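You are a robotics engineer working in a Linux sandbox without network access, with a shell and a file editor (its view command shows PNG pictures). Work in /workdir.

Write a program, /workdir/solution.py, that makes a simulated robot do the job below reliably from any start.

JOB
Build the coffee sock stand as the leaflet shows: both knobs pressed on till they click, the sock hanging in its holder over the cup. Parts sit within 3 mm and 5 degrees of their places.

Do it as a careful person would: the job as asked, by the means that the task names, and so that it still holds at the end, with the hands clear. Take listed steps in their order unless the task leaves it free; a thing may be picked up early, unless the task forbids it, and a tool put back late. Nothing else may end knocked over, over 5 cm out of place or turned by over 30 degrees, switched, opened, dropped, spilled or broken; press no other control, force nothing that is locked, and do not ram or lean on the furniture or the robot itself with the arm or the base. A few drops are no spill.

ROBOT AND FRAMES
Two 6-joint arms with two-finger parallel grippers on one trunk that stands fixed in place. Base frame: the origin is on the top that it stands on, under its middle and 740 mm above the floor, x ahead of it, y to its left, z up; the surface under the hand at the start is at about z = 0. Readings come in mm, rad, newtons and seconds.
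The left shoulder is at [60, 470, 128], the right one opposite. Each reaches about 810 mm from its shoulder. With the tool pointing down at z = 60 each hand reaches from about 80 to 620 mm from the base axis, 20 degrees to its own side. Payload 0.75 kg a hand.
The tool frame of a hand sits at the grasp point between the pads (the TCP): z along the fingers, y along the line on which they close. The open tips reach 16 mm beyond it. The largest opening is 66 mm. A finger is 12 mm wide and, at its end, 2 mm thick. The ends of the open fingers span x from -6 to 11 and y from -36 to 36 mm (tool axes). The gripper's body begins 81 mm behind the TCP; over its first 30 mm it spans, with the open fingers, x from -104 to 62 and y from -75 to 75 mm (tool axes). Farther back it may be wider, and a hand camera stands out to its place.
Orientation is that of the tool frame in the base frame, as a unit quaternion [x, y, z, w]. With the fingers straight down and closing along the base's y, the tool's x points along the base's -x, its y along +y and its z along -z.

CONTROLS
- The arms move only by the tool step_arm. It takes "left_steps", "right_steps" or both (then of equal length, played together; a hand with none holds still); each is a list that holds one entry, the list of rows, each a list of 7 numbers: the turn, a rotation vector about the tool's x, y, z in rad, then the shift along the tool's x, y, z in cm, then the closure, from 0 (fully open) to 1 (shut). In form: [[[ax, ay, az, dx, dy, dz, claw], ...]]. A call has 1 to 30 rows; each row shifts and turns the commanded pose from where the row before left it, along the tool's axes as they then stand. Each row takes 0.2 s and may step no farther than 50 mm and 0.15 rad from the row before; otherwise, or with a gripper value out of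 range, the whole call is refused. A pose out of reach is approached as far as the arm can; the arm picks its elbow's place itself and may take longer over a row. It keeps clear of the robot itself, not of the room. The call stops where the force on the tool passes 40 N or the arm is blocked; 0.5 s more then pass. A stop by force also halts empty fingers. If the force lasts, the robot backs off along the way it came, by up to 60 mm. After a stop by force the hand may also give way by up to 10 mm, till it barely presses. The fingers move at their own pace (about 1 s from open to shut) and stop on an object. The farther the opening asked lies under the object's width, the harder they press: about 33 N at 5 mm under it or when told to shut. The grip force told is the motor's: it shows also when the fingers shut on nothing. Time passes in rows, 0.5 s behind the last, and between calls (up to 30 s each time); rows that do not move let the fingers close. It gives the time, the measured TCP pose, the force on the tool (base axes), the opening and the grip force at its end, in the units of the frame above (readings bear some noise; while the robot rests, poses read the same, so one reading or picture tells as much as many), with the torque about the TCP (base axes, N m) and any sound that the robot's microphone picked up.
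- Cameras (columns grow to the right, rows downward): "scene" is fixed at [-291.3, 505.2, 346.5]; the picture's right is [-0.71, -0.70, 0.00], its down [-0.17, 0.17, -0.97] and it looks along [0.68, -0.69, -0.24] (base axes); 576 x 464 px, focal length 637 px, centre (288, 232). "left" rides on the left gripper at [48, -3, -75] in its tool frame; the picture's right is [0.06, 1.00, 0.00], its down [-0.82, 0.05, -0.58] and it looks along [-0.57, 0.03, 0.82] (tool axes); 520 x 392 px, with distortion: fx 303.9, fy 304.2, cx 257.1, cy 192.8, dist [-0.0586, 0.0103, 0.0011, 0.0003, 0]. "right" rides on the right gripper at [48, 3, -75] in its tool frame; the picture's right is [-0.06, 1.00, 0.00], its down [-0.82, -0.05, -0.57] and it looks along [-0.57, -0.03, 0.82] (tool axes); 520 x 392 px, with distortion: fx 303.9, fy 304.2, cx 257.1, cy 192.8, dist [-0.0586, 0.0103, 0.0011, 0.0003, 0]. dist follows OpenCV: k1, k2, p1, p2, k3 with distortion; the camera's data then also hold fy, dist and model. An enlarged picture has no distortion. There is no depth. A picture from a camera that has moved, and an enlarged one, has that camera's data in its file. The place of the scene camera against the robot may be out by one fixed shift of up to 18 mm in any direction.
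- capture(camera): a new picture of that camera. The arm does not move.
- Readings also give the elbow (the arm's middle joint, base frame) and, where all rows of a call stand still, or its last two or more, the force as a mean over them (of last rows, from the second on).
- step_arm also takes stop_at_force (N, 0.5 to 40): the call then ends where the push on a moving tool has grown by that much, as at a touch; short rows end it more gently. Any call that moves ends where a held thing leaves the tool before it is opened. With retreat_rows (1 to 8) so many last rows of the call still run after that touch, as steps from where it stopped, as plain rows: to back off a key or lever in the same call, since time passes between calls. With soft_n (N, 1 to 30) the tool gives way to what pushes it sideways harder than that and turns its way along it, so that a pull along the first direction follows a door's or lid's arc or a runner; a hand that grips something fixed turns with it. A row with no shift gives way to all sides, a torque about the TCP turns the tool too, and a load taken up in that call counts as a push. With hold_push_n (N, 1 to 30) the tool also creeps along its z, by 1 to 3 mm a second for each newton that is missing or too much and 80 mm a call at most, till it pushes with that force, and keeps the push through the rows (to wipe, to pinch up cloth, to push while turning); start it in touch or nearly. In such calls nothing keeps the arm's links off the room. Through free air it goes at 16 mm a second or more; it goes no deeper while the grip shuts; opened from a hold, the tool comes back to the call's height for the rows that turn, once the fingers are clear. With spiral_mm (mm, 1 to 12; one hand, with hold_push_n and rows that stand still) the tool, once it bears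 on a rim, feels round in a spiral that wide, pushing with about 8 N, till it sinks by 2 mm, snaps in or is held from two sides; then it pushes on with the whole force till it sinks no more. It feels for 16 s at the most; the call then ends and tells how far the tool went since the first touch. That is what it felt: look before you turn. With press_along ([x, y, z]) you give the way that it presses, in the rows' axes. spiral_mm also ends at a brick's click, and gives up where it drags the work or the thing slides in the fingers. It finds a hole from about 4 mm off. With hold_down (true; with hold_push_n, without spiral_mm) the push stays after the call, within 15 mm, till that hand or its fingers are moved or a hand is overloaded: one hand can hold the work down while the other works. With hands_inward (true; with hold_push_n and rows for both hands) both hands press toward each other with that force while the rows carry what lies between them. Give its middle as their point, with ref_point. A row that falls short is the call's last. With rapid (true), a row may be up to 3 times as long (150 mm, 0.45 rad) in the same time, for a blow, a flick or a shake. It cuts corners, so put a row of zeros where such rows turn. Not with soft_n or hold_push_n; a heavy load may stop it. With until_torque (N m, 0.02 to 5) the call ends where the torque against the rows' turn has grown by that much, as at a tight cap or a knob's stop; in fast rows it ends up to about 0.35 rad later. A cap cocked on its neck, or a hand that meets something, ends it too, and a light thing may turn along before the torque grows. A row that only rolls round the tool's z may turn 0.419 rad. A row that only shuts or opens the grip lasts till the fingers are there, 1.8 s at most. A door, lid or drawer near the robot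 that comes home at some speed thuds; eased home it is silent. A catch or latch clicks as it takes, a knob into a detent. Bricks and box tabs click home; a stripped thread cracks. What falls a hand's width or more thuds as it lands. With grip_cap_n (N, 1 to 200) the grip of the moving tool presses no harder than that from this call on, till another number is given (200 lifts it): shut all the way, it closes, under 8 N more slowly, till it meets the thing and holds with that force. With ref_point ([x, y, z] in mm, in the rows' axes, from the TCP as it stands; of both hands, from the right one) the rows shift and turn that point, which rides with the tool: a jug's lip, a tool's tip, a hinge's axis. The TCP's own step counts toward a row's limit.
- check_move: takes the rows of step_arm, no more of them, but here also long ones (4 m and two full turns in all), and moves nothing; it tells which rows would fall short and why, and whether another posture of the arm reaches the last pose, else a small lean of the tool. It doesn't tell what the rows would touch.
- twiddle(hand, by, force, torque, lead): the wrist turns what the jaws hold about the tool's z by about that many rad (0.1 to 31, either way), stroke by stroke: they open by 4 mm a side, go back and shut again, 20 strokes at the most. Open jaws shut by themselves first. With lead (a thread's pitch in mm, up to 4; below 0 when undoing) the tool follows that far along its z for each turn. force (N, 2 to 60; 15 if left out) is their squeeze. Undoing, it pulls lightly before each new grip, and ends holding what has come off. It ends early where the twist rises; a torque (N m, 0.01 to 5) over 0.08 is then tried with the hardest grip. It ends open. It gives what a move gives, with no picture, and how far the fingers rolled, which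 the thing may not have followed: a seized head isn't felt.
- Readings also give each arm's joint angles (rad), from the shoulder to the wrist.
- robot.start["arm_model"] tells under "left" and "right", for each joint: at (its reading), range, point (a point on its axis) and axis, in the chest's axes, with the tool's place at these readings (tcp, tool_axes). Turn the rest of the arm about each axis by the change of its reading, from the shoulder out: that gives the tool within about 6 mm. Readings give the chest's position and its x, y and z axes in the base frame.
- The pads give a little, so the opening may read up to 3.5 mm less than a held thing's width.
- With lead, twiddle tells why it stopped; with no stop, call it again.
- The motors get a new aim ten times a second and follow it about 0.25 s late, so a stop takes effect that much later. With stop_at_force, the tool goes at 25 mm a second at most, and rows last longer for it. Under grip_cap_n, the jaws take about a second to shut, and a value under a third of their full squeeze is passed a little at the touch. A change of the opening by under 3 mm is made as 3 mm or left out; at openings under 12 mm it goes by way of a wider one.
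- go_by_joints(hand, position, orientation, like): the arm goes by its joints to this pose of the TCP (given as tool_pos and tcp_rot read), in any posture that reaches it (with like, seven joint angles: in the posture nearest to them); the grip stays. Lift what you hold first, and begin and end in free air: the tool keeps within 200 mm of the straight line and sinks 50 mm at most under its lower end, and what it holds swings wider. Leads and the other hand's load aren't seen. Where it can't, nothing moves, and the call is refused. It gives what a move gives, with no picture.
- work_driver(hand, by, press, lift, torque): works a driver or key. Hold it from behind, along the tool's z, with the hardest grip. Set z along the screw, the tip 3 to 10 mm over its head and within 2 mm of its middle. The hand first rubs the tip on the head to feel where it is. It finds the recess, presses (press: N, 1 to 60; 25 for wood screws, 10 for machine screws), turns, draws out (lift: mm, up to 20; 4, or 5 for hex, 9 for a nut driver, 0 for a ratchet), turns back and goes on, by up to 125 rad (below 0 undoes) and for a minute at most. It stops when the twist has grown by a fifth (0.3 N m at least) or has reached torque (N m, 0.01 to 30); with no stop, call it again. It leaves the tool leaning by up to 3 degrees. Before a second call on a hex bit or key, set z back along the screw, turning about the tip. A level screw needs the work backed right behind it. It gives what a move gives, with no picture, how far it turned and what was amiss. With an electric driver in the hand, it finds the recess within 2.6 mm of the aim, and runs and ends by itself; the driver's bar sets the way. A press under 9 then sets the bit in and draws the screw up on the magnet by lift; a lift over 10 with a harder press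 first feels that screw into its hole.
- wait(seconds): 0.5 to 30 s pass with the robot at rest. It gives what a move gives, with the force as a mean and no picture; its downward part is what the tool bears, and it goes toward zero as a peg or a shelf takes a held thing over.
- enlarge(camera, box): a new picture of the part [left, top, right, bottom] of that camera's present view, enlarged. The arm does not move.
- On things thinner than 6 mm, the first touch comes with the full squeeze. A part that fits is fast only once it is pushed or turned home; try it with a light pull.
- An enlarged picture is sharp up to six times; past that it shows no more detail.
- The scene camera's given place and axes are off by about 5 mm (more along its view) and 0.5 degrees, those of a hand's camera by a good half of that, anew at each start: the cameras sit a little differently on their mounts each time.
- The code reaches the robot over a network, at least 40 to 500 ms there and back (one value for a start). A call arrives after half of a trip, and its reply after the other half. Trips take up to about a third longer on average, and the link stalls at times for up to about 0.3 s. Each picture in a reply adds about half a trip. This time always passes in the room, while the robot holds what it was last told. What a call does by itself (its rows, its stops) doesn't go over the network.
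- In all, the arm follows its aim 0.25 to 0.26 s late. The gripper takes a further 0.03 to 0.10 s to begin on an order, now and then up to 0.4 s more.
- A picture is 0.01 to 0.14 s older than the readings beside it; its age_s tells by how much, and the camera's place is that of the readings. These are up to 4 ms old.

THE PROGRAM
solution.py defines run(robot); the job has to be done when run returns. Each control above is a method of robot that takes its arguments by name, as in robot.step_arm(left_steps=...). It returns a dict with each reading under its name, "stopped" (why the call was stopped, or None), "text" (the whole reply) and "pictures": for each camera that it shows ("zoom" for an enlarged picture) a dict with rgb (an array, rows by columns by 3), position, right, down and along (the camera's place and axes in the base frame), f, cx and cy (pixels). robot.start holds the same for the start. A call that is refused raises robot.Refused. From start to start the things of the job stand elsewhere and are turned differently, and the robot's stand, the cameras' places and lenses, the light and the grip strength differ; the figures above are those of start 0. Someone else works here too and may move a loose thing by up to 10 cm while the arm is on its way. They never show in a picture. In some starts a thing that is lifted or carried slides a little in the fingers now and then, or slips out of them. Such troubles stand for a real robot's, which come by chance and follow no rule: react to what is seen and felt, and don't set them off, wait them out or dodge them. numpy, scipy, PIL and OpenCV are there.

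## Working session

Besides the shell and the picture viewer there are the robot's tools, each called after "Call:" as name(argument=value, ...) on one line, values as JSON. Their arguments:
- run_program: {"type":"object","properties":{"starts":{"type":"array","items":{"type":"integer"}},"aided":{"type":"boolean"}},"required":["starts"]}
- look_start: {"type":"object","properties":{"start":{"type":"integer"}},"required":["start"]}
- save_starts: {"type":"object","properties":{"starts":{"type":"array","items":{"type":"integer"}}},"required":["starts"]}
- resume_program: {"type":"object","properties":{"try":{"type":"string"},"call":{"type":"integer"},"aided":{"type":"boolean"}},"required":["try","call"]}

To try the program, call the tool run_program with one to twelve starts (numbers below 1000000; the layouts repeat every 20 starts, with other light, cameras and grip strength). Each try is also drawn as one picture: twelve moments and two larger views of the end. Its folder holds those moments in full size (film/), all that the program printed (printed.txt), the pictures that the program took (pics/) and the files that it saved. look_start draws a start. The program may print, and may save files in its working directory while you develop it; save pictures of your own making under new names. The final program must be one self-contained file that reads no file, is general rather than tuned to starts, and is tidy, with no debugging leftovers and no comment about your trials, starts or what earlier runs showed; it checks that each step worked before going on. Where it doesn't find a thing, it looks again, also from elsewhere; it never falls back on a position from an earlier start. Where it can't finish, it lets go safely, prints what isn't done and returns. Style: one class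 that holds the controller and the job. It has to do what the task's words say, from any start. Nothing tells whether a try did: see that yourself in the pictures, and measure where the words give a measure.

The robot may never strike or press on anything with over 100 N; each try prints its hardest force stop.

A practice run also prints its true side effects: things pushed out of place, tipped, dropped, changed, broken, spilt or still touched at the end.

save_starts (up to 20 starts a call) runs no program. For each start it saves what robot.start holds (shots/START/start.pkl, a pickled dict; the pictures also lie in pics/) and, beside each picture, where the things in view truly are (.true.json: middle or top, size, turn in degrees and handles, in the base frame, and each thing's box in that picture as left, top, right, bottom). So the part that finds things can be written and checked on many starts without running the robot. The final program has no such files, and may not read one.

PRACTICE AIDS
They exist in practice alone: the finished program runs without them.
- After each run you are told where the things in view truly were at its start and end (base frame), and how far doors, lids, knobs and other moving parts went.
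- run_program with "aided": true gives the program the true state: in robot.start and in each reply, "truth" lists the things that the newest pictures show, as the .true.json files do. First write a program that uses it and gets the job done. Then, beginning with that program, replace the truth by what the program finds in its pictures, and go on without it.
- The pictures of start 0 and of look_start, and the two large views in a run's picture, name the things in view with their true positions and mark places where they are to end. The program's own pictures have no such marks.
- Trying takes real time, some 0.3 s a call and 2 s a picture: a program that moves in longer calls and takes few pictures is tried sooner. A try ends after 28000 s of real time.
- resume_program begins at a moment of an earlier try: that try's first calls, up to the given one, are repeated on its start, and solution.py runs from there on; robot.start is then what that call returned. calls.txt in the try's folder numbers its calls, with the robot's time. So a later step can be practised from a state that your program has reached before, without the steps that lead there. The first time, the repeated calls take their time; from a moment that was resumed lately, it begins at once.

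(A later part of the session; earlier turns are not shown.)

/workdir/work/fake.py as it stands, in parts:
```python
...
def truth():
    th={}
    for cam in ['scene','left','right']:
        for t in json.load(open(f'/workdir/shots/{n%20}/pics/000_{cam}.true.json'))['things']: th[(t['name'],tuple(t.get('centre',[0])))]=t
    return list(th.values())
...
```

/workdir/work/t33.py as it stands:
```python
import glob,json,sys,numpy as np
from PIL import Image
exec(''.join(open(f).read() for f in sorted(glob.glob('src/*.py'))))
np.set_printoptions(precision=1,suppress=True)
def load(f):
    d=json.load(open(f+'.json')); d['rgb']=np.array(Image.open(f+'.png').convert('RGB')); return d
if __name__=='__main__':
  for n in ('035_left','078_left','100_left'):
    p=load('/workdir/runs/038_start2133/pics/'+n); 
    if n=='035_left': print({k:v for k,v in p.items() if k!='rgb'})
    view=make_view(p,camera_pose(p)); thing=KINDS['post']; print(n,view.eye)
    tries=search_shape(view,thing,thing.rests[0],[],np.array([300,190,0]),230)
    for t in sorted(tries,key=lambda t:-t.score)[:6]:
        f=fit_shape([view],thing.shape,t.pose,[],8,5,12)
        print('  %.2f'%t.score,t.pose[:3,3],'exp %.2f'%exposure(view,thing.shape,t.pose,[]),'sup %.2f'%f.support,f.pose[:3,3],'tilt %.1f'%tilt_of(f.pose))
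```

Call:
run_program(starts=[2068,2133,165,166,167,168,169,170], aided=true)

```text
start 2068: the program ran to its end; ended at 962 s after 598 calls; force stops 0; side effects: none; picture: runs/040_start2068/film.png
truly, at the start (base frame, mm): sock stand base middle [278.0, -46.0, 18.0], turned 58.0 degrees; turned post middle [350.0, 245.0, 121.0], turned -90.0 degrees; turned post middle [350.0, 170.0, 121.0], turned -90.0 degrees; sock holder middle [244.0, -289.0, 26.0], turned -90.0 degrees; coffee sock middle [359.0, -278.0, 71.0], turned -90.0 degrees; little enamel cup middle [262.0, 168.0, 39.0], turned 105.0 degrees; post knob middle [225.0, 255.0, 24.0], turned -90.0 degrees; post knob middle [283.0, 255.0, 24.0], turned -90.0 degrees; post board middle [290.0, 190.0, 15.0], turned -90.0 degrees; sock board middle [299.0, -289.0, 55.0], turned -90.0 degrees; sock stand leaflet middle [630.0, -11.0, 133.0], turned -91.0 degrees
truly, at the end (base frame, mm): sock stand base middle [245.0, -44.0, 18.0], turned 18.0 degrees; turned post middle [175.0, -68.0, 121.0], turned -132.0 degrees; turned post middle [317.0, -20.0, 121.0], turned -150.0 degrees; sock holder middle [244.0, -289.0, 26.0], turned -90.0 degrees; coffee sock middle [359.0, -278.0, 71.0], turned -90.0 degrees; little enamel cup middle [257.0, -56.0, 59.0], turned -46.0 degrees; post knob middle [225.0, 255.0, 24.0], turned -90.0 degrees; post knob middle [283.0, 255.0, 24.0], turned -90.0 degrees; sock board middle [299.0, -289.0, 55.0], turned -90.0 degrees; post board middle [290.0, 190.0, 15.0], turned -90.0 degrees
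drop cup 101
Mishap: the left arm was stopped: the held thing left the tool
Not done: holder, sock, knob, knob not in place.

start 2133: the program ran to its end; ended at 641 s after 474 calls; force stops 0; side effects: none; picture: runs/040_start2133/film.png
truly, at the start (base frame, mm): sock stand base middle [290.0, 69.0, 18.0], turned 162.0 degrees; turned post middle [292.0, 332.0, 121.0], turned -91.0 degrees; turned post middle [291.0, 257.0, 121.0], turned -91.0 degrees; sock holder middle [184.0, -218.0, 26.0], turned -80.0 degrees; coffee sock middle [295.0, -186.0, 71.0], turned -80.0 degrees; little enamel cup middle [186.0, 235.0, 39.0], turned -91.0 degrees; post knob middle [217.0, 312.0, 24.0], turned 74.0 degrees; post knob middle [246.0, 264.0, 24.0], turned -16.0 degrees; post board middle [232.0, 278.0, 15.0], turned -91.0 degrees; sock stand leaflet middle [554.0, 174.0, 133.0], turned -94.0 degrees; sock board middle [238.0, -209.0, 55.0], turned -80.0 degrees
truly, at the end (base frame, mm): sock stand base middle [233.0, 38.0, 18.0], turned -164.0 degrees; turned post middle [161.0, 17.0, 121.0], turned -171.0 degrees; turned post middle [306.0, 58.0, 121.0], turned -149.0 degrees; sock holder middle [184.0, -218.0, 26.0], turned -80.0 degrees; coffee sock middle [295.0, -186.0, 71.0], turned -80.0 degrees; little enamel cup middle [245.0, 25.0, 59.0], turned -46.0 degrees; post knob middle [217.0, 312.0, 24.0], turned 74.0 degrees; post knob middle [246.0, 264.0, 24.0], turned -16.0 degrees; post board middle [232.0, 278.0, 15.0], turned -91.0 degrees; sock board middle [238.0, -209.0, 55.0], turned -80.0 degrees; sock stand leaflet middle [554.0, 174.0, 133.0], turned -94.0 degrees
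Mishap: the left arm was stopped: stopped in row 7 (left hand): the held thing left the tool; the commanded pose is now the measured one
drop cup 119
Mishap: the left arm was stopped: the held thing left the tool
Not done: holder, sock, knob, knob not in place.

start 165: the program ran to its end; ended at 533 s after 371 calls; force stops 0; side effects: none; picture: runs/040_start165/film.png
truly, at the start (base frame, mm): sock stand base middle [339.0, -23.0, 18.0], turned -171.0 degrees; turned post middle [400.0, 245.0, 121.0], turned -90.0 degrees; turned post middle [400.0, 170.0, 121.0], turned -90.0 degrees; sock holder middle [297.0, -302.0, 26.0], turned -89.0 degrees; coffee sock middle [412.0, -289.0, 71.0], turned -89.0 degrees; little enamel cup middle [295.0, 146.0, 39.0], turned -90.0 degrees; post knob middle [275.0, 255.0, 24.0], turned -90.0 degrees; post knob middle [328.0, 241.0, 24.0], turned 39.0 degrees; post board middle [340.0, 190.0, 15.0], turned -90.0 degrees; sock board middle [352.0, -301.0, 55.0], turned -89.0 degrees; sock stand leaflet middle [636.0, -96.0, 133.0], turned -95.0 degrees
truly, at the end (base frame, mm): sock stand base middle [238.0, -53.0, 18.0], turned -162.0 degrees; turned post middle [166.0, -76.0, 121.0], turned -151.0 degrees; turned post middle [310.0, -30.0, 121.0], turned -153.0 degrees; sock holder middle [297.0, -302.0, 26.0], turned -89.0 degrees; coffee sock middle [412.0, -289.0, 71.0], turned -89.0 degrees; little enamel cup middle [251.0, -66.0, 59.0], turned -47.0 degrees; post knob middle [275.0, 255.0, 24.0], turned -90.0 degrees; post knob middle [328.0, 241.0, 24.0], turned 39.0 degrees; sock board middle [352.0, -301.0, 55.0], turned -89.0 degrees; post board middle [340.0, 190.0, 15.0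], turned -90.0 degrees
truly, parts that move: brown mailer left inner wall turns from 90 (shut) to 0 (open) degrees: 0 at the start, 0 to 0 on the way, 0 at the end
drop cup 71
Mishap: the left arm was stopped: the held thing left the tool
Not done: holder, sock, knob, knob not in place.

start 166: the program ran to its end; ended at 527 s after 375 calls; force stops 0; side effects: none; picture: runs/040_start166/film.png
truly, at the start (base frame, mm): sock stand base middle [277.0, -52.0, 18.0], turned -38.0 degrees; turned post middle [358.0, 238.0, 121.0], turned -90.0 degrees; turned post middle [358.0, 163.0, 121.0], turned -90.0 degrees; sock holder middle [255.0, -304.0, 26.0], turned -87.0 degrees; coffee sock middle [370.0, -286.0, 71.0], turned -87.0 degrees; little enamel cup middle [253.0, 139.0, 39.0], turned -90.0 degrees; post knob middle [232.0, 230.0, 24.0], turned 113.0 degrees; post knob middle [313.0, 189.0, 24.0], turned -106.0 degrees; post board middle [298.0, 183.0, 15.0], turned -90.0 degrees; sock board middle [310.0, -301.0, 55.0], turned -87.0 degrees; sock stand leaflet middle [630.0, -16.0, 133.0], turned -78.0 degrees
truly, at the end (base frame, mm): sock stand base middle [239.0, -55.0, 18.0], turned 11.0 degrees; turned post middle [166.0, -70.0, 121.0], turned -143.0 degrees; turned post middle [313.0, -40.0, 121.0], turned -158.0 degrees; sock holder middle [255.0, -304.0, 26.0], turned -87.0 degrees; coffee sock middle [370.0, -286.0, 71.0], turned -87.0 degrees; little enamel cup middle [251.0, -69.0, 59.0], turned -53.0 degrees; post knob middle [232.0, 230.0, 24.0], turned 113.0 degrees; post knob middle [313.0, 189.0, 24.0], turned -106.0 degrees; sock board middle [310.0, -301.0, 55.0], turned -87.0 degrees; post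 board middle [298.0, 183.0, 15.0], turned -90.0 degrees
drop cup 123
Mishap: the left arm was stopped: the held thing left the tool
Not done: holder, sock, knob, knob not in place.

start 167: the program ran to its end; ended at 652 s after 434 calls; force stops 0; side effects: none; picture: runs/040_start167/film.png
truly, at the start (base frame, mm): sock stand base middle [351.0, -73.0, 18.0], turned 21.0 degrees; turned post middle [400.0, 245.0, 121.0], turned -90.0 degrees; turned post middle [400.0, 170.0, 121.0], turned -90.0 degrees; sock holder middle [295.0, -300.0, 26.0], turned -90.0 degrees; coffee sock middle [410.0, -289.0, 71.0], turned -90.0 degrees; little enamel cup middle [272.0, 138.0, 39.0], turned -108.0 degrees; post knob middle [275.0, 255.0, 24.0], turned -90.0 degrees; post knob middle [357.0, 203.0, 24.0], turned -75.0 degrees; post board middle [340.0, 190.0, 15.0], turned -90.0 degrees; sock board middle [350.0, -300.0, 55.0], turned -90.0 degrees; sock stand leaflet middle [648.0, -99.0, 133.0], turned -74.0 degrees
truly, at the end (base frame, mm): sock stand base middle [235.0, -55.0, 18.0], turned 19.0 degrees; turned post middle [164.0, -80.0, 121.0], turned -133.0 degrees; turned post middle [307.0, -32.0, 121.0], turned -149.0 degrees; sock holder middle [295.0, -300.0, 26.0], turned -90.0 degrees; coffee sock middle [410.0, -289.0, 71.0], turned -90.0 degrees; little enamel cup middle [248.0, -70.0, 59.0], turned -47.0 degrees; post knob middle [275.0, 255.0, 24.0], turned -90.0 degrees; post knob middle [357.0, 203.0, 24.0], turned -75.0 degrees; sock board middle [350.0, -300.0, 55.0], turned -90.0 degrees; post board middle [340.0, 190.0, 15.0], turned -90.0 degrees
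drop cup 72
Mishap: the left arm was stopped: stopped in row 6 (left hand): the held thing left the tool; the commanded pose is now the measured one
Not done: holder, sock, knob, knob not in place.

start 168: the program ran to its end; ended at 1035 s after 486 calls; force stops 0; side effects: none; picture: runs/040_start168/film.png
truly, at the start (base frame, mm): sock stand base middle [278.0, -46.0, 18.0], turned 58.0 degrees; turned post middle [350.0, 245.0, 121.0], turned -90.0 degrees; turned post middle [350.0, 170.0, 121.0], turned -90.0 degrees; sock holder middle [244.0, -289.0, 26.0], turned -90.0 degrees; coffee sock middle [359.0, -278.0, 71.0], turned -90.0 degrees; little enamel cup middle [262.0, 168.0, 39.0], turned 105.0 degrees; post knob middle [225.0, 255.0, 24.0], turned -90.0 degrees; post knob middle [283.0, 255.0, 24.0], turned -90.0 degrees; post board middle [290.0, 190.0, 15.0], turned -90.0 degrees; sock board middle [299.0, -289.0, 55.0], turned -90.0 degrees; sock stand leaflet middle [630.0, -11.0, 133.0], turned -91.0 degrees; board middle [300.0, 420.0, -103.0], turned -90.0 degrees
truly, at the end (base frame, mm): sock stand base middle [245.0, -48.0, 18.0], turned 19.0 degrees; turned post middle [173.0, -72.0, 121.0], turned -134.0 degrees; turned post middle [316.0, -24.0, 121.0], turned -146.0 degrees; sock holder middle [244.0, -289.0, 26.0], turned -90.0 degrees; coffee sock middle [359.0, -278.0, 71.0], turned -90.0 degrees; little enamel cup middle [258.0, -62.0, 59.0], turned -46.0 degrees; post knob middle [117.0, 356.0, 13.0], turned -121.0 degrees; post knob middle [283.0, 255.0, 24.0], turned -90.0 degrees; sock board middle [299.0, -289.0, 55.0], turned -90.0 degrees; post board middle [290.0, 190.0, 15.0],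 turned -90.0 degrees
drop cup 103
Mishap: the left arm was stopped: the held thing left the tool
Mishap: the left arm was stopped: it fell short
Mishap: the left arm was stopped: it fell short
Mishap: the left arm was stopped: it fell short
Mishap: the left arm was stopped: it fell short
Mishap: the left arm was stopped: it fell short
Not done: holder, sock, knob, knob not in place.

start 169: the program ran to its end; ended at 634 s after 398 calls; force stops 0; side effects: none; picture: runs/040_start169/film.png
truly, at the start (base frame, mm): sock stand base middle [315.0, -45.0, 18.0], turned 137.0 degrees; turned post middle [400.0, 245.0, 121.0], turned -90.0 degrees; turned post middle [400.0, 170.0, 121.0], turned -90.0 degrees; sock holder middle [306.0, -313.0, 26.0], turned -80.0 degrees; coffee sock middle [417.0, -281.0, 71.0], turned -80.0 degrees; little enamel cup middle [295.0, 146.0, 39.0], turned -90.0 degrees; post knob middle [354.0, 144.0, 24.0], turned -4.0 degrees; post knob middle [305.0, 250.0, 24.0], turned 105.0 degrees; post board middle [340.0, 190.0, 15.0], turned -90.0 degrees; sock board middle [360.0, -303.0, 55.0], turned -80.0 degrees; sock stand leaflet middle [645.0, -43.0, 133.0], turned -81.0 degrees
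truly, at the end (base frame, mm): sock stand base middle [237.0, -67.0, 18.0], turned -163.0 degrees; turned post middle [165.0, -89.0, 121.0], turned -152.0 degrees; turned post middle [309.0, -46.0, 121.0], turned -151.0 degrees; sock holder middle [306.0, -313.0, 26.0], turned -80.0 degrees; coffee sock middle [417.0, -281.0, 71.0], turned -80.0 degrees; little enamel cup middle [250.0, -81.0, 59.0], turned -47.0 degrees; post knob middle [354.0, 144.0, 24.0], turned -4.0 degrees; post knob middle [305.0, 250.0, 24.0], turned 105.0 degrees; sock board middle [360.0, -303.0, 55.0], turned -80.0 degrees; post board middle [340.0, 190.0, 15.0], turned -90.0 degrees
drop cup 104
Mishap: the left arm was stopped: the held thing left the tool
Not done: holder, sock, knob, knob not in place.

start 170: the program ran to its end; ended at 705 s after 443 calls; force stops 0; side effects: none; picture: runs/040_start170/film.png
truly, at the start (base frame, mm): sock stand base middle [273.0, -11.0, 18.0], turned -29.0 degrees; turned post middle [350.0, 295.0, 121.0], turned -90.0 degrees; turned post middle [350.0, 220.0, 121.0], turned -90.0 degrees; sock holder middle [221.0, -289.0, 26.0], turned -87.0 degrees; coffee sock middle [351.0, -296.0, 68.0], turned 78.0 degrees; little enamel cup middle [245.0, 196.0, 39.0], turned -90.0 degrees; post knob middle [235.0, 277.0, 24.0], turned -77.0 degrees; post knob middle [283.0, 305.0, 24.0], turned -90.0 degrees; post board middle [290.0, 240.0, 15.0], turned -90.0 degrees; sock board middle [276.0, -286.0, 55.0], turned -87.0 degrees; sock stand leaflet middle [607.0, 101.0, 133.0], turned -91.0 degrees
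truly, at the end (base frame, mm): sock stand base middle [244.0, -19.0, 18.0], turned 17.0 degrees; turned post middle [172.0, -41.0, 121.0], turned -148.0 degrees; turned post middle [316.0, 2.0, 121.0], turned -149.0 degrees; sock holder middle [221.0, -289.0, 26.0], turned -87.0 degrees; coffee sock middle [351.0, -296.0, 68.0], turned 78.0 degrees; little enamel cup middle [255.0, -32.0, 59.0], turned -50.0 degrees; post knob middle [235.0, 277.0, 24.0], turned -77.0 degrees; post knob middle [283.0, 305.0, 24.0], turned -90.0 degrees; sock board middle [276.0, -286.0, 55.0], turned -87.0 degrees; post board middle [290.0, 240.0, 15.0], turned -90.0 degrees
drop cup 109
Mishap: the left arm was stopped: the held thing left the tool
Not done: holder, sock, knob, knob not in place.
```

```bash
cd /workdir/work; python ev.py 040; python t35.py 040; for s in 2068 168 170; do echo == $s; grep -v "^  #" ../runs/040_start$s/log.txt | sed -n '/WILL DROP/,$p' | grep -v "FAIL\|base ok" | cut -c1-150 | head -70; done
```

```text
165 DONE  post 0.7,0.7 z121,121 knob 286.9,271.5 z24,24 hold 255.9/+73 z26 cup 0.7/+0 z59 sock 266.6/-42 z71 | b:63+35+4 p1:62 p2:57 cup:33+64+14 h:33
166 DONE  post 0.7,0.7 z121,121 knob 282.5,229.7 z24,24 hold 249.5/+82 z26 cup 0.9/+1 z59 sock 235.9/-33 z71 | b:47+37+4 p1:66 p2:67 cup:33+68+14 h:33
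167 DONE  post 0.4,1.1 z121,121 knob 287.9,239.7 z24,24 hold 251.5/+71 z26 cup 0.8/-1 z59 sock 265.4/-44 z71 | b:82+40+4 p1:94 p2:68 cup:27+66+14 h:33
168 DONE  post 0.9,0.6 z121,121 knob 428.4,280.5 z13,24 hold 241.0/+71 z26 cup 0.8/+0 z59 sock 227.3/-44 z71 | b:46+40+4 p1:58 p2:59 cup:35+27+16+16+16+16+38+62+14 h:33
169 DONE  post 0.4,0.7 z121,121 knob 194.7,295.4 z24,24 hold 255.2/+83 z26 cup 0.4/+1 z59 sock 251.0/-32 z71 | b:49+31+31+4 p1:67 p2:63 cup:33+67+14 h:33
170 DONE  post 0.4,0.7 z121,121 knob 286.0,304.2 z24,24 hold 270.6/+76 z26 cup 1.7/-2 z59 sock 325.2/+126 z68 | b:63+46+4 p1:61 p2:125 cup:32+59+14 h:33
068 DONE  post 1.1,0.8 z121,121 knob 290.8,277.9 z24,24 hold 245.0/+72 z26 cup 2.0/+1 z59 sock 230.3/-43 z71 | b:100+32+4 p1:57 p2:70 cup:35+47+61+73+65+15 h:33
133 DONE  post 0.2,0.7 z121,121 knob 268.6,214.1 z24,24 hold 260.4/+84 z26 cup 1.3/+3 z59 sock 198.7/-31 z71 | b:61+31+4 p1:61 p2:24+140 cup:32+68+14 h:33
dip depth ahead shift_in shift_fwd
48 7.2 10.2 -0.2 -0.3 r 93 068
48 7.6 9.0 0.4 -0.1 r 123 068
55 8.4 9.6 -0.0 -0.2 l -92 166
55 8.6 8.7 0.8 0.1 l -58 169
55 9.0 13.2 -0.8 0.7 l -89 133
55 9.3 10.6 0.1 0.3 l -88 165
55 9.3 10.7 0.5 0.3 l -86 168
55 9.3 11.2 1.7 1.8 l -87 068
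55 10.1 7.2 -0.6 -0.5 l -86 167
55 10.1 10.5 0.6 1.0 l -88 170
55 52.3 -14.5 -0.8 -5.2 l -57 068
== 2068
WILL DROP cup 101
#288 L cup ok s0.74 n149 sl10 su2 [ 1.6 -1.1  1. ] [-0.   3.9  0.6] -> (263.7 155.4 45.9) y107.1 t1.9 T(260 171 75 112 2)
TROUBLE the left arm was stopped: the held thing left the tool install>bring>seat_load>travel>steer>send>send
=== SAVED 3 call 304
#316 L cup ok s0.73 n250 sl122 su0 [1.1 0.2 0. ] [-0.  0.  0.] -> (215.8 175.6 37.8) y97.7 t91.0 T(190 187 31 97 91)
SPOT cup True 14.6s
#319 L cup ok s0.74 n237 sl15 su0 [-1.2 -0.8  0.5] [ 0.7 -0.3  1.3] -> (216.2 175.4 38.7) y97.8 t91.3 T(190 187 31 97 91)
MISFIT cup {'beside': 218.7, 'over': 8.7, 'lean': 91.3, 'spin': 144.4} [-26.1 217.1   8.7]
MISFIT cup {'beside': 218.7, 'over': 8.7, 'lean': 91.3, 'spin': 144.4} [-26.1 217.1   8.7]
PLAN cup none 0.9s
#323 L cup ok s0.84 n316 sl10 su3 [-1.7  0.7 -0.2] [ 2.3  0.1 -0.2] -> (217.1 175.1 39.5) y97.7 t91.0 T(190 187 31 97 91)
#325 L cup ok s0.85 n277 sl6 su0 [ 0.3  0.3 -0.3] [ 0.7 -0.1 -1.1] -> (217.3 175.1 39.2) y97.7 t90.9 T(190 187 31 97 91)
#332 L cup ok s0.73 n173 sl12 su2 [ 0.9 -0.2 -1.2] [-0.4  0.8 -1.4] -> (218.3 177.8 68.8) y95.8 t92.0 T(191 191 61 95 92)
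#336 L cup ok s0.78 n192 sl4 su0 [-0.  -0.3  0.3] [ 0.2 -0.1 -0.1] -> (230.8 179.8 53.0) y-149.7 t2.4 T(217 171 81 -149 2)
MISFIT cup {'beside': 226.3, 'over': -19.9, 'lean': 0.0, 'spin': 102.9} [-15.9 225.7 -19.9]
=== SAVED 3 call 351
LAY su175 [89.4 10.2] 29.0
#355 L cup ok s0.80 n357 sl14 su0 [-0.2  0.   0.2] [ 1.4 -0.7 -0.3] -> (227.3 183.7 10.0) y-149.3 t0.1 T(214 174 39 -149 0)
LAY su176 [89.4 10.6] 29.0
MISFIT cup {'beside': 225.9, 'over': -19.9, 'lean': 0.1, 'spin': 102.7} [-14.9 225.4 -19.9]
MISFIT cup {'beside': 225.9, 'over': -19.9, 'lean': 0.1, 'spin': 102.7} [-14.9 225.4 -19.9]
PLAN cup left cost 2.6 az 171 dip 55 [-0.8 -1.1  1.6 -0.3  1.5  2.6] az -87 dip 55 [-1.2 -1.   1.5 -0.3  0.5  0.5] 1.3s
#360 L cup ok s0.74 n238 sl9 su1 [0.1 0.1 0.8] [-1.1  0.3  0.1] -> (227.0 183.9 10.1) y-149.0 t0.0 T(214 174 39 -149 0)
#362 L cup ok s0.75 n182 sl6 su4 [ 0.1  0.2 -4.7] [-0.4  0.1 -0.2] -> (227.0 183.9 10.1) y-149.2 t0.0 T(214 174 39 -149 0)
#372 L cup ok s0.68 n141 sl10 su2 [-0.8  1.3  0. ] [-3.3  0.6  0.5] -> (223.7 183.6 46.3) y-150.7 t1.4 T(211 175 75 -153 1)
#375 L cup ok s0.66 n141 sl5 su0 [-0.1 -0.3  0. ] [ 0.2 -0.2 -0. ] -> (243.0 -42.8 67.5) y-46.8 t0.9 T(258 -57 97 -50 1)
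#381 L cup ok s0.64 n98 sl4 su0 [-0.1 -0.1  0. ] [ 0.1 -0.2 -0. ] -> (241.3 -41.7 50.9) y-46.7 t0.3 T(256 -56 80 -49 0)
#382 R cup ok s0.82 n205 sl5 su3 [-0.3 -0.2 -3.2] [0.4 1.1 0.2] -> (241.1 -41.0 51.6) y-49.3 t0.4 T(256 -56 80 -49 0)
#385 R cup ok s0.74 n181 sl4 su2 [ 0.2 -0.3 -0.9] [-0.6  1.5 -1.3] -> (241.0 -40.9 51.8) y-49.7 t0.3 T(256 -57 80 -50 0)
#393 R cup ok s0.64 n155 sl5 su2 [-0.1 -0.5 -0.5] [-0.4  0.  -1.6] -> (242.6 -43.3 39.8) y-47.3 t1.3 T(259 -58 68 -47 1)
#398 R cup ok s0.68 n155 sl6 su3 [-0.3 -1.6 -0.8] [ 1.3  0.1 -0.5] -> (241.4 -38.4 30.1) y-47.7 t1.8 T(258 -55 59 -48 1)
MISFIT cup {'beside': 3.6, 'over': 0.2, 'lean': 1.8, 'spin': 1.1} [-0.9  3.5  0.2]
MISFIT cup {'beside': 3.6, 'over': 0.2, 'lean': 1.8, 'spin': 1.1} [-0.9  3.5  0.2]
MISFIT cup {'beside': 3.6, 'over': 0.2, 'lean': 1.8, 'spin': 1.1} [-0.9  3.5  0.2]
#408 R cup ok s0.77 n192 sl8 su3 [ 0.7 -0.2 -1.6] [ 0.6  3.7 -0.6] -> (243.2 -40.1 30.4) y-48.0 t0.3 T(259 -55 59 -48 1)
MISFIT cup {'beside': 2.8, 'over': 0.5, 'lean': 0.3, 'spin': 1.5} [1.1 2.6 0.5]
=== SAVED 3 call 412
LAY su126 [-27.8  85.7] -1.4
#416 R cup ok s0.74 n307 sl8 su1 [ 0.4  0.1 -0.1] [0.6 1.3 0.2] -> (243.2 -40.1 30.6) y-48.1 t0.5 T(259 -55 59 -48 1)
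LAY su126 [-27.7  85.7] -1.6
MISFIT cup {'beside': 2.9, 'over': 0.7, 'lean': 0.5, 'spin': 1.6} [1.1 2.7 0.7]
#420 R cup ok s0.75 n235 sl6 su1 [ 0.1  0.  -0. ] [-0.8  1.6 -0.5] -> (242.8 -39.2 30.6) y-48.1 t0.4 T(259 -55 59 -48 1)
#426 L cup ok s0.73 n189 sl6 su2 [0.2 0.1 0.3] [ 1.2 -1.9 -0.9] -> (243.0 -39.6 31.7) y-48.0 t0.5 T(259 -55 59 -48 1)
MISFIT cup {'beside': 3.3, 'over': 1.9, 'lean': 0.5, 'spin': 1.4} [0.9 3.2 1.9]
MISFIT cup {'beside': 3.3, 'over': 1.9, 'lean': 0.5, 'spin': 1.4} [0.9 3.2 1.9]
PLAN cup right cost 3.5 az 122 dip 48 [ 0.9 -1.1  1.7  0.9  0.9 -1.8] az 123 dip 48 [ 0.9 -1.1  1.7  0.9  0.9 -1.8] 1.9s
#432 R cup ok s0.89 n242 sl7 su1 [0.3 0.3 0.9] [-0.9  1.1 -1.4] -> (242.9 -39.5 31.7) y-47.8 t0.6 T(259 -55 59 -48 1)
#434 R cup ok s0.82 n214 sl5 su1 [0.3 0.1 0.2] [-0.2  1.4 -0.1] -> (242.9 -39.5 31.6) y-47.8 t0.7 T(259 -55 59 -48 1)
#443 R cup ok s0.76 n140 sl10 su1 [ 1.1 -1.   1.2] [-0.2  1.2 -0.1] -> (243.3 -38.0 68.9) y-47.2 t1.9 T(260 -55 98 -47 2)
#446 R cup ok s0.79 n146 sl5 su0 [-0.1 -0.3  0. ] [ 0.2 -0.2 -0.1] -> (244.7 -43.5 66.6) y-46.7 t1.1 T(261 -59 96 -47 1)
#452 R cup ok s0.80 n147 sl4 su0 [ 0.1 -0.   0.1] [-0.   0.1  0. ] -> (243.0 -39.7 53.3) y-46.1 t0.5 T(259 -55 82 -46 1)
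#453 L cup ok s0.79 n215 sl4 su1 [-0.  -0.2 -0.1] [ 0.2 -1.1 -0. ] -> (243.2 -40.3 53.7) y-46.1 t0.5 T(259 -55 82 -46 1)
#456 L cup ok s0.87 n163 sl4 su1 [ 0.2  0.4 -0.2] [-0.6 -0.4 -1.1] -> (242.8 -40.2 53.5) y-46.1 t0.5 T(259 -55 82 -46 1)
#464 L cup ok s0.85 n152 sl4 su1 [ 0.2  0.1 -0.4] [-0.4 -0.7 -0.1] -> (241.9 -43.5 39.5) y-45.5 t0.7 T(258 -58 68 -45 0)
#471 L cup ok s0.86 n147 sl5 su4 [ 1.2 -1.   0. ] [0.3 1.1 0.5] -> (241.0 -42.0 31.2) y-46.2 t1.4 T(258 -56 59 -46 0)
MISFIT cup {'beside': 1.4, 'over': 1.4, 'lean': 1.4, 'spin': 0.4} [-1.1  0.8  1.4]
MISFIT cup {'beside': 1.4, 'over': 1.4, 'lean': 1.4, 'spin': 0.4} [-1.1  0.8  1.4]
MISFIT cup {'beside': 1.4, 'over': 1.4, 'lean': 1.4, 'spin': 0.4} [-1.1  0.8  1.4]
#481 L cup ok s0.84 n144 sl8 su1 [-0.1 -0.   0.7] [-1.   1.5  0.8] -> (241.4 -41.9 30.5) y-45.8 t0.2 T(257 -55 59 -45 0)
MISFIT cup {'beside': 1.7, 'over': 0.6, 'lean': 0.2, 'spin': 0.7} [-1.1  1.3  0.6]
=== SAVED 3 call 485
LAY su126 [-31.1  84.5] -1.5
#489 R cup ok s0.71 n303 sl8 su0 [0.2 0.2 0.3] [ 0.   0.9 -0. ] -> (241.4 -41.8 30.6) y-45.7 t0.2 T(257 -55 59 -45 0)
LAY su126 [-31.2  84.5] -1.6
MISFIT cup {'beside': 1.7, 'over': 0.7, 'lean': 0.2, 'spin': 0.8} [-1.   1.4  0.7]
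#493 R cup ok s0.73 n231 sl6 su1 [0.1 0.1 0.1] [-0.8  1.5 -0.9] -> (241.1 -41.2 30.9) y-45.7 t0.2 T(257 -55 59 -45 0)
#498 L cup ok s0.72 n192 sl5 su1 [0.  0.1 0.5] [ 0.8 -1.5 -1.2] -> (241.2 -41.5 31.4) y-45.4 t0.1 T(257 -55 59 -45 0)
MISFIT cup {'beside': 2.1, 'over': 1.6, 'lean': 0.1, 'spin': 1.1} [-1.2  1.7  1.6]
MISFIT cup {'beside': 2.1, 'over': 1.6, 'lean': 0.1, 'spin': 1.1} [-1.2  1.7  1.6]
PLAN cup right cost 3.4 az 95 dip 48 [ 0.9 -1.2  1.8  0.9  0.6 -1.4] az 93 dip 48 [ 0.9 -1.2  1.8  0.9  0.6 -1.4] 1.9s
== 168
WILL DROP cup 103
#232 L cup ok s0.81 n153 sl10 su1 [ 0.3 -1.1  0. ] [-0.2  0.4  0.7] -> (263.8 151.6 46.3) y105.7 t1.1 T(261 168 75 105 1)
TROUBLE the left arm was stopped: the held thing left the tool install>bring>seat_load>travel>steer>send>send
=== SAVED 3 call 248
#259 L cup ok s0.78 n281 sl121 su0 [ 0.  -0.1  0.1] [0.  0.  0.1] -> (185.3 205.2 36.8) y42.1 t100.6 T(182 235 29 41 101)
SPOT cup True 10.2s
LAY su5 [ 1.7 13.2] -7.8
#262 L cup ok s0.86 n431 sl11 su1 [-1.   0.9 -0.4] [ 0.1 -0.3  3.2] -> (185.3 204.4 34.6) y41.9 t100.3 T(182 235 29 41 101)
MISFIT cup {'beside': 254.9, 'over': 4.7, 'lean': 100.3, 'spin': 88.3} [-57.1 248.5   4.7]
MISFIT cup {'beside': 254.9, 'over': 4.7, 'lean': 100.3, 'spin': 88.3} [-57.1 248.5   4.7]
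PLAN cup none 0.7s
#266 L cup ok s0.80 n225 sl9 su1 [-0.6  0.6 -0.1] [1.2 1.4 2.4] -> (186.1 205.3 35.9) y41.8 t100.4 T(182 235 29 41 101)
#268 L cup ok s0.84 n217 sl6 su1 [-0.6 -0.1 -0.1] [-0.3 -0.   2. ] -> (185.9 205.4 36.6) y41.7 t100.5 T(182 235 29 41 101)
TROUBLE the left arm was stopped: it fell short install>pick_up>take>take>glide>steer>send>send
=== SAVED 3 call 275
#278 L cup ok s0.87 n438 sl8 su0 [-0.  -0.2  0. ] [ 0.3 -1.3  0.5] -> (185.9 205.1 36.8) y41.7 t100.5 T(182 235 29 41 101)
MISFIT cup {'beside': 255.5, 'over': 6.9, 'lean': 100.5, 'spin': 88.1} [-56.4 249.2   6.9]
MISFIT cup {'beside': 255.5, 'over': 6.9, 'lean': 100.5, 'spin': 88.1} [-56.4 249.2   6.9]
PLAN cup none 0.6s
#282 L cup ok s0.83 n239 sl6 su0 [ 0.1  0.1 -0.1] [0.1 0.3 0.4] -> (186.0 205.2 36.9) y41.7 t100.5 T(182 235 29 41 101)
#284 L cup ok s0.87 n200 sl5 su10 [ 1.3 -3.1  0.5] [ 0.2 -0.3  1.5] -> (185.9 205.3 37.3) y41.7 t100.6 T(182 235 29 41 101)
TROUBLE the left arm was stopped: it fell short install>pick_up>take>take>glide>steer>send>send
=== SAVED 3 call 291
#294 L cup ok s0.87 n437 sl7 su0 [-0.2  0.1  0.1] [ 0.2 -0.9 -0.5] -> (185.9 205.2 37.3) y41.7 t100.6 T(182 235 29 41 101)
MISFIT cup {'beside': 255.5, 'over': 7.4, 'lean': 100.6, 'spin': 88.1} [-56.4 249.2   7.4]
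MISFIT cup {'beside': 255.5, 'over': 7.4, 'lean': 100.6, 'spin': 88.1} [-56.4 249.2   7.4]
PLAN cup none 0.8s
#298 L cup ok s0.83 n246 sl6 su0 [-0.3  0.6 -0.1] [-0.2 -0.1 -0. ] -> (185.9 205.1 37.3) y41.7 t100.6 T(182 235 29 41 101)
#300 L cup ok s0.84 n213 sl5 su1 [-0.3 -0.2  0. ] [0.8 0.2 0.1] -> (186.0 205.2 37.4) y41.7 t100.6 T(182 235 29 41 101)
TROUBLE the left arm was stopped: it fell short install>pick_up>take>take>glide>steer>send>send
=== SAVED 3 call 307
#310 L cup ok s0.88 n443 sl7 su0 [-0.  -0.   0.1] [ 0.4 -0.9 -0.3] -> (186.1 205.1 37.4) y41.7 t100.6 T(182 235 29 41 101)
MISFIT cup {'beside': 255.4, 'over': 7.5, 'lean': 100.6, 'spin': 88.1} [-56.3 249.1   7.5]
MISFIT cup {'beside': 255.4, 'over': 7.5, 'lean': 100.6, 'spin': 88.1} [-56.3 249.1   7.5]
PLAN cup none 0.6s
#314 L cup ok s0.84 n238 sl6 su0 [-0.1  0.5 -0. ] [ 0.1 -0.2  0.4] -> (186.1 205.0 37.4) y41.7 t100.6 T(182 235 29 41 101)
#316 L cup ok s0.82 n207 sl4 su0 [-0.3 -0.1  0. ] [ 0.1  0.1 -0.1] -> (186.1 205.0 37.4) y41.7 t100.6 T(182 235 29 41 101)
TROUBLE the left arm was stopped: it fell short install>pick_up>take>take>glide>steer>send>send
=== SAVED 3 call 323
#326 L cup ok s0.86 n432 sl7 su0 [0.  0.1 0. ] [ 0.  -0.6 -1.1] -> (186.1 205.0 37.4) y41.7 t100.6 T(182 235 29 41 101)
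MISFIT cup {'beside': 255.4, 'over': 7.5, 'lean': 100.6, 'spin': 88.1} [-56.3 249.1   7.5]
MISFIT cup {'beside': 255.4, 'over': 7.5, 'lean': 100.6, 'spin': 88.1} [-56.3 249.1   7.5]
PLAN cup none 0.6s
#330 L cup ok s0.80 n238 sl6 su0 [-0.2  0.6 -0.1] [-0.4 -0.3  0.2] -> (186.0 205.0 37.4) y41.7 t100.6 T(182 235 29 41 101)
#332 L cup ok s0.83 n213 sl4 su1 [-0.4 -0.2  0. ] [ 0.7 -0.2  0.8] -> (186.0 205.0 37.5) y41.7 t100.6 T(182 235 29 41 101)
TROUBLE the left arm was stopped: it fell short install>pick_up>take>take>glide>steer>send>send
=== SAVED 3 call 339
#342 L cup ok s0.87 n435 sl7 su0 [ 0.1 -0.1  0.1] [-0.1 -0.5 -0.9] -> (186.0 205.0 37.5) y41.7 t100.7 T(182 235 29 41 101)
MISFIT cup {'beside': 255.4, 'over': 7.6, 'lean': 100.7, 'spin': 88.1} [-56.3 249.1   7.6]
MISFIT cup {'beside': 255.4, 'over': 7.6, 'lean': 100.7, 'spin': 88.1} [-56.3 249.1   7.6]
PLAN cup none 0.6s
#346 L cup ok s0.84 n245 sl6 su0 [-0.2  0.3  0. ] [ 0.  -0.   0.4] -> (186.0 205.0 37.5) y41.7 t100.6 T(182 235 29 41 101)
#348 L cup ok s0.83 n217 sl4 su0 [-0.4 -0.1 -0.1] [ 0.1 -0.4  0.6] -> (186.0 205.0 37.5) y41.6 t100.7 T(182 235 29 41 101)
#357 L cup ok s0.69 n152 sl8 su1 [ 0.7  0.1 -0.6] [ 0.7 -1.6  0.5] -> (187.5 204.1 73.1) y41.5 t100.8 T(183 234 65 41 102)
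#361 L cup ok s0.75 n165 sl4 su0 [ 0.4 -0.2  0. ] [-0.   0.1  0.1] -> (135.9 234.5 35.1) y-57.4 t0.6 T(148 218 64 -57 1)
MISFIT cup {'beside': 301.4, 'over': -29.9, 'lean': 0.0, 'spin': 11.3} [-101.1  284.   -29.9]
=== SAVED 3 call 377
#380 L cup ok s0.75 n264 sl14 su1 [-0.2 -0.1  0.3] [-1.5 -1.8 -1.3] -> (140.1 239.1 -0.2) y-57.5 t0.2 T(152 222 29 -58 0)
MISFIT cup {'beside': 301.0, 'over': -30.0, 'lean': 0.2, 'spin': 11.1} [-102.3  283.1  -30. ]
MISFIT cup {'beside': 301.0, 'over': -30.0, 'lean': 0.2, 'spin': 11.1} [-102.3  283.1  -30. ]
PLAN cup left cost 2.9 az -97 dip 55 [-1.  -1.9  2.6 -0.8  0.5  1.3] az -86 dip 55 [-1.2 -1.   1.5 -0.3  0.5  0.5] 1.3s
#384 L cup ok s0.84 n265 sl8 su1 [-0.1  0.   0.7] [-0.1 -0.9 -0.9] -> (140.1 238.8 -0.3) y-57.2 t0.1 T(152 222 29 -58 0)
#386 L cup ok s0.87 n207 sl6 su18 [-0.3  0.2 -5.3] [-0.5 -0.7 -0.4] -> (139.9 238.7 -0.2) y-57.8 t0.1 T(152 222 29 -58 0)
#394 L cup ok s0.82 n161 sl10 su3 [-1.9 -1.7 -0. ] [ 0.5 -3.6  0.7] -> (141.0 234.4 36.3) y-59.9 t2.6 T(151 218 67 -62 2)
#397 L cup ok s0.71 n142 sl5 su0 [ 0.1 -0.3 -0. ] [ 0.2 -0.  -0.1] -> (243.2 -41.2 58.0) y-46.0 t0.7 T(257 -57 87 -48 1)
#403 L cup ok s0.73 n116 sl4 su0 [ 0.  -0.1  0. ] [ 0.1 -0.1 -0.1] -> (242.9 -45.6 51.4) y-46.5 t0.3 T(257 -61 81 -48 0)
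#404 R cup ok s0.83 n210 sl5 su2 [ 0.1 -0.1 -1.7] [-0.2  1.2  1. ] -> (242.7 -44.6 52.3) y-48.0 t0.3 T(257 -61 81 -48 0)
#407 R cup ok s0.79 n189 sl8 su1 [ 0.3 -0.2 -0.5] [-0.2  1.5 -2. ] -> (242.6 -45.0 52.5) y-48.1 t0.3 T(257 -61 81 -48 0)
#416 R cup ok s0.73 n175 sl5 su2 [-0.  -0.2 -0.5] [ 0.2  0.1 -1.6] -> (244.6 -44.6 38.2) y-46.6 t0.5 T(260 -61 67 -47 0)
#423 R cup ok s0.63 n150 sl6 su1 [ 0.  -0.1 -0.5] [-0.5  0.1 -0.1] -> (242.7 -45.2 30.3) y-46.3 t1.1 T(258 -62 59 -46 1)
== 170
WILL DROP cup 109
#323 L cup ok s0.70 n142 sl10 su1 [-1.7 -0.3 -0.5] [-1.  -1.6  0.5] -> (237.1 216.1 43.4) y-90.5 t0.9 T(243 198 72 -92 1)
TROUBLE the left arm was stopped: the held thing left the tool install>bring>seat_load>travel>steer>send>send
=== SAVED 3 call 337
#341 L cup ok s0.77 n264 sl26 su21 [ 0.5  0.2 -5. ] [-1.1 37.1  9.8] -> (245.5 191.1 8.3) y-73.1 t0.2 T(256 175 39 -73 0)
MISFIT cup {'beside': 208.0, 'over': -21.9, 'lean': 0.2, 'spin': 25.5} [  5.4 207.9 -21.9]
MISFIT cup {'beside': 208.0, 'over': -21.9, 'lean': 0.2, 'spin': 25.5} [  5.4 207.9 -21.9]
PLAN cup left cost 3.2 az -113 dip 55 [-0.7 -1.4  2.2 -0.8  0.9  1.9] az -88 dip 55 [-1.2 -1.1  1.6 -0.4  0.5  0.6] 3.4s
#345 L cup ok s0.79 n245 sl10 su1 [ 0.  -0.3  1. ] [0.2 0.7 1.6] -> (245.3 191.5 9.4) y-72.9 t0.1 T(256 175 39 -73 0)
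#347 L cup ok s0.84 n206 sl6 su5 [-0.  -0.1 -2.9] [0.5 0.8 0.8] -> (245.5 192.1 9.8) y-73.3 t0.1 T(256 175 39 -73 0)
#355 L cup ok s0.74 n150 sl10 su3 [-2.9 -1.2  0. ] [-0.1 -3.8  1.3] -> (244.3 189.7 42.2) y-74.3 t2.5 T(253 173 72 -78 2)
#358 L cup ok s0.73 n147 sl5 su0 [ 0.3 -0.2 -0.2] [-0.   0.3  0.1] -> (241.1 -17.1 63.9) y-48.1 t0.8 T(256 -32 94 -51 1)
#364 L cup ok s0.76 n120 sl3 su0 [ 0.1 -0.1  0. ] [-0.   0.2  0. ] -> (239.4 -17.2 50.5) y-47.5 t0.3 T(254 -32 80 -51 0)
#365 R cup ok s0.79 n197 sl4 su7 [-0.5 -0.1 -3.1] [-0.9  1.4  1.7] -> (238.8 -15.6 51.7) y-50.1 t0.4 T(254 -32 80 -51 0)
#368 R cup ok s0.75 n197 sl4 su1 [-0.3 -0.2 -0.4] [ 0.2  0.5 -0.9] -> (238.6 -15.8 51.7) y-50.3 t0.5 T(254 -32 80 -51 1)
#378 R cup ok s0.70 n184 sl5 su1 [-0.3 -0.2  0.4] [-0.2  0.4 -1.3] -> (239.3 -17.0 40.1) y-48.0 t1.1 T(256 -33 68 -49 1)
#382 R cup ok s0.71 n183 sl6 su3 [-0.1 -0.7 -0.1] [0.3 0.9 0.6] -> (239.2 -14.9 32.1) y-48.1 t1.2 T(255 -32 59 -49 1)
MISFIT cup {'beside': 2.1, 'over': 2.0, 'lean': 1.2, 'spin': 0.5} [-0.7  2.   2. ]
MISFIT cup {'beside': 2.1, 'over': 2.0, 'lean': 1.2, 'spin': 0.5} [-0.7  2.   2. ]
MISFIT cup {'beside': 2.1, 'over': 2.0, 'lean': 1.2, 'spin': 0.5} [-0.7  2.   2. ]
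#392 R cup ok s0.75 n213 sl8 su1 [-0.  -0.4 -0.8] [-0.6  2.2  0.8] -> (239.8 -15.9 31.4) y-48.3 t0.3 T(255 -32 59 -50 0)
MISFIT cup {'beside': 1.7, 'over': 1.3, 'lean': 0.3, 'spin': 0.7} [-0.4  1.6  1.3]
=== SAVED 3 call 396
#399 R cup ok s0.76 n356 sl8 su1 [ 0.1  0.2 -1.1] [-0.   0.1  0. ] -> (239.8 -15.8 31.4) y-48.8 t0.2 T(255 -32 59 -50 0)
MISFIT cup {'beside': 1.8, 'over': 1.4, 'lean': 0.2, 'spin': 1.2} [-0.4  1.7  1.4]
#402 R cup ok s0.73 n223 sl6 su0 [ 0.1 -0.2 -0.7] [-0.8  0.7 -1.1] -> (239.5 -15.7 31.3) y-49.5 t0.5 T(255 -32 59 -50 0)
#408 L cup ok s0.80 n213 sl6 su1 [0.1 0.4 0.2] [ 0.8 -1.4 -1.5] -> (239.5 -15.9 31.8) y-49.4 t0.3 T(255 -32 59 -50 0)
MISFIT cup {'beside': 1.8, 'over': 1.8, 'lean': 0.3, 'spin': 1.8} [-0.7  1.6  1.8]
MISFIT cup {'beside': 1.8, 'over': 1.8, 'lean': 0.3, 'spin': 1.8} [-0.7  1.6  1.8]
=== SAVED 4 call 410
#418 L post ok s0.79 n150 sl12 su1 [1.3 0.7 0. ] [-1.6  2.9  3.8] -> (311.6 4.2 29.5) y-57.5 t0.4 T(316 2 121 -149 0)
#423 R post ok s0.86 n169 sl6 su1 [-1.1 -0.5 -0. ] [ 0.8 -2.7  2. ] -> (311.9 4.2 29.3) y-57.3 t0.2 T(316 2 121 -149 0)
MISFIT post {'beside': 0.3, 'over': -0.7, 'lean': 0.2, 'spin': 0.0} [ 0.4  0.  -0.7]
#426 R post ok s0.63 n111 sl11 su2 [-5.6  0.1  0. ] [ 0.9  1.7 -4.5] -> (168.7 -40.8 28.7) y-57.2 t0.8 T(172 -41 121 -148 0)
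#431 L post ok s0.69 n134 sl6 su3 [2. 1. 0.] [-0.2  3.2  3.5] -> (168.8 -41.1 28.9) y-54.7 t0.6 T(172 -41 121 -148 0)
MISFIT post {'beside': 0.7, 'over': -1.0, 'lean': 0.6, 'spin': 0.0} [ 0.6 -0.7 -1. ]
#436 R cup ok s0.68 n214 sl11 su0 [-0.1 -0.  -0.2] [-0.4  1.  -1.5] -> (239.3 -16.4 31.5) y-49.5 t0.4 T(255 -32 59 -50 0)
#441 L cup ok s0.80 n206 sl6 su0 [-0.   0.4  0.1] [ 0.2 -0.7 -1.1] -> (239.2 -16.5 31.5) y-49.4 t0.2 T(255 -32 59 -50 0)
MISFIT cup {'beside': 2.0, 'over': 1.6, 'lean': 0.2, 'spin': 1.8} [-0.8  1.9  1.6]
left offset [ 1.3 -0.4  1.  -2.7  1.5  0.6] wob [-0. -0. -0. -0.  0.  0.] sh [ 60.8 470.8 130.4] mount [ 43.8  -2.2 -70.4]
right offset [ 0.1 -0.3  0.2  2.3 -1.8  0.9] wob [ 0. -0.  0.  0.  0. -0.] sh [  57.7 -472.6  127.4] mount [ 45.3   1.  -73.9]
    base (240.0 -18.4 -0.1) y-162.6 t0.1
    cup (239.2 -16.5 31.5) y-49.4 t0.2
    holder (222.6 -287.4 18.4) y93.5 t0.0
    sock (345.5 -325.6 109.4) y80.2 t1.1
    post (311.9 4.0 29.2) y-57.3 t0.2
    post (168.9 -41.2 29.0) y-54.7 t0.6
    knob (229.0 276.6 9.8) y0.4 t0.1
    knob (277.8 304.9 9.8) y-5.7 t0.3
    post board (283.8 242.1 -0.2) y0.7 t0.2
    sock board (276.8 -283.9 -0.0) y3.7 t0.0
DONETraceback (most recent call last):
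  File "/workdir/work/t35.py", line 30, in <module>
    g=grasp(27.5*direction(180)+56*UP,tool_axes(270,dip),bite).pose
      ^^^^^
NameError: name 'grasp' is not defined. Did you mean: 'grasps'?
```

View /workdir/runs/040_start168/film.png

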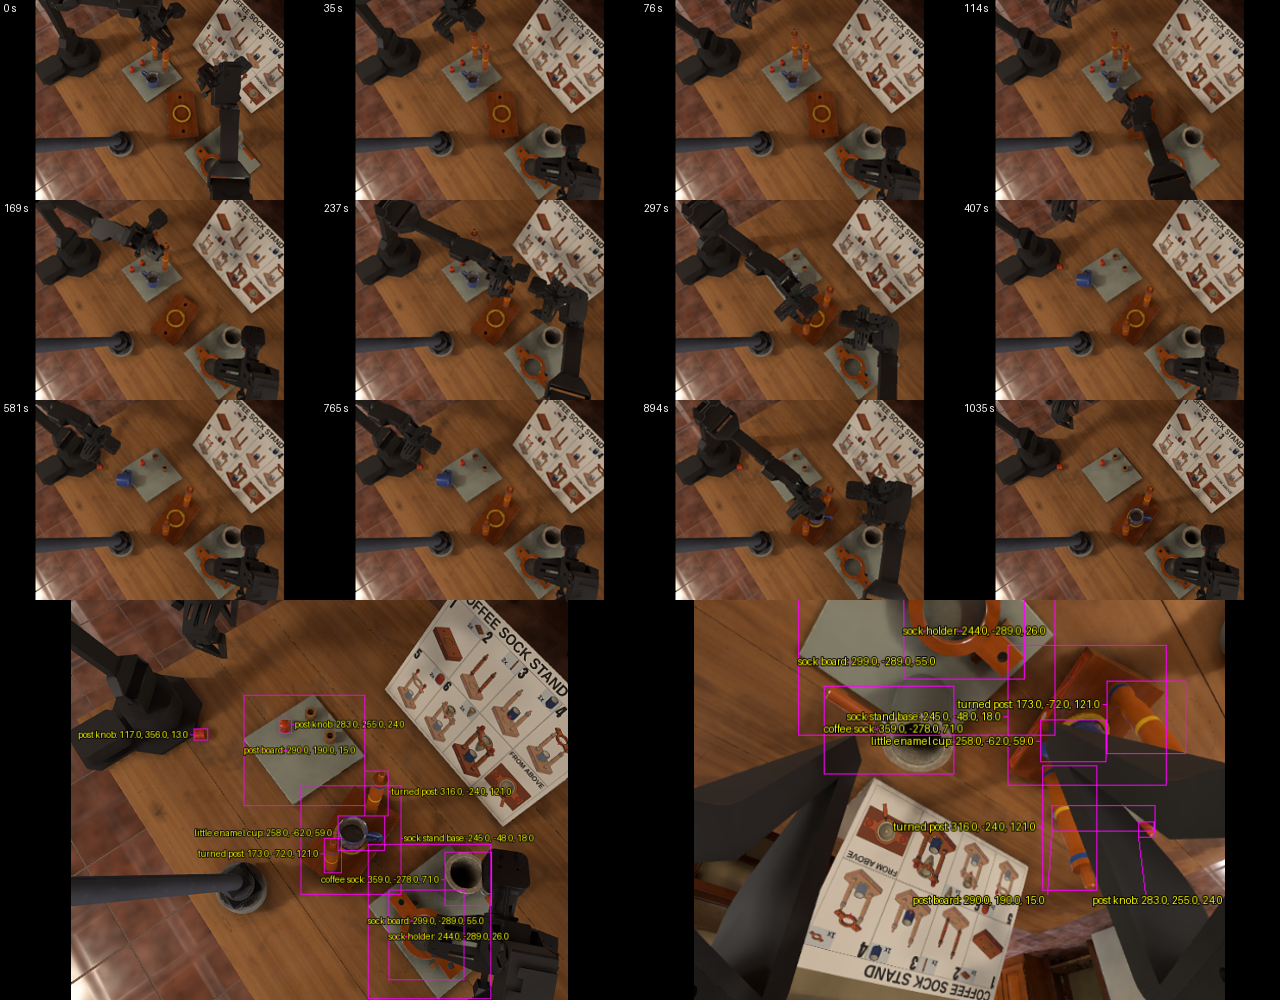

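```bash
cd /workdir/work; python - <<'E'
import pickle
T=pickle.load(open('../runs/040_start168/truth.pkl','rb'))
last=None
for n,t in T:
    k=sorted([(tuple(x['centre']),x['tilt']) for x in t if x['name']=='post knob' and 'size' in x])
    if 225<n<290 and k!=last: print(n,k)
    last=k
E
grep -n "^  #2[67][0-9] " ../runs/040_start168/log.txt | cut -c1-170; sed -n '268,275p' ../runs/040_start168/calls.txt | cut -c1-400
```

```text
235 [((117.0, 356.0, 13.0), 90), ((283.0, 255.0, 24.0), 0)]
286:  #261 t437 l 7 travel [140.7 299.5 158.8] lag [-2  7 -2  0 -3 -4] F [ 2 -5  3] w 65.8   
291:  #265 t472 l 39 travel [123.3 252.1  86.2] lag [ 17  20  -1  -9 -15  22] F [-2  0  4] w 65.8   
293:  #267 t475 l 3 glide [140.7 245.2  64. ] lag [ 23  24  -3 -15 -18  28] F [-2  0  4] w 65.8   
295:  #269 t477 l 3 settle [141.5 244.2  60.2] lag [ 24  18  -3 -21 -18  36] F [-1  2  2] w 65.8   
296:  #270 t478 l 7 glide [145.  242.1  56.9] lag [0 0 0 0 0 0] F [-2  0  3] w 65.8   
298:  #271 t480 l 3 relax [145.  242.1  56.9] lag [0 0 0 0 0 0] F [-1  0  4] w 65.8   
299:  #272 t481 r 3 relax [ 223.2 -307.9  326.1] lag [ 2 -8 -5 -3  3  4] F [ 1  1 -2] w 66.0   
300:  #275 t493 l 46 travel [223.  307.8 321.9] lag [  1 -17 -18  -4   2  -2] F [ 0 -1 -6] w 65.8   
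302:  #277 t496 l 9 travel [140.5 299.5 162.1] lag [ -2 -13  -1  -1  -3   3] F [ 4 -5  3] w 65.8   
268 475.0 s enlarge
269 476.8 s step_arm
270 478.3 s step_arm
271 479.8 s step_arm
272 481.2 s step_arm
273 481.7 s check_move
274 488.5 s step_arm
275 492.6 s step_arm
```

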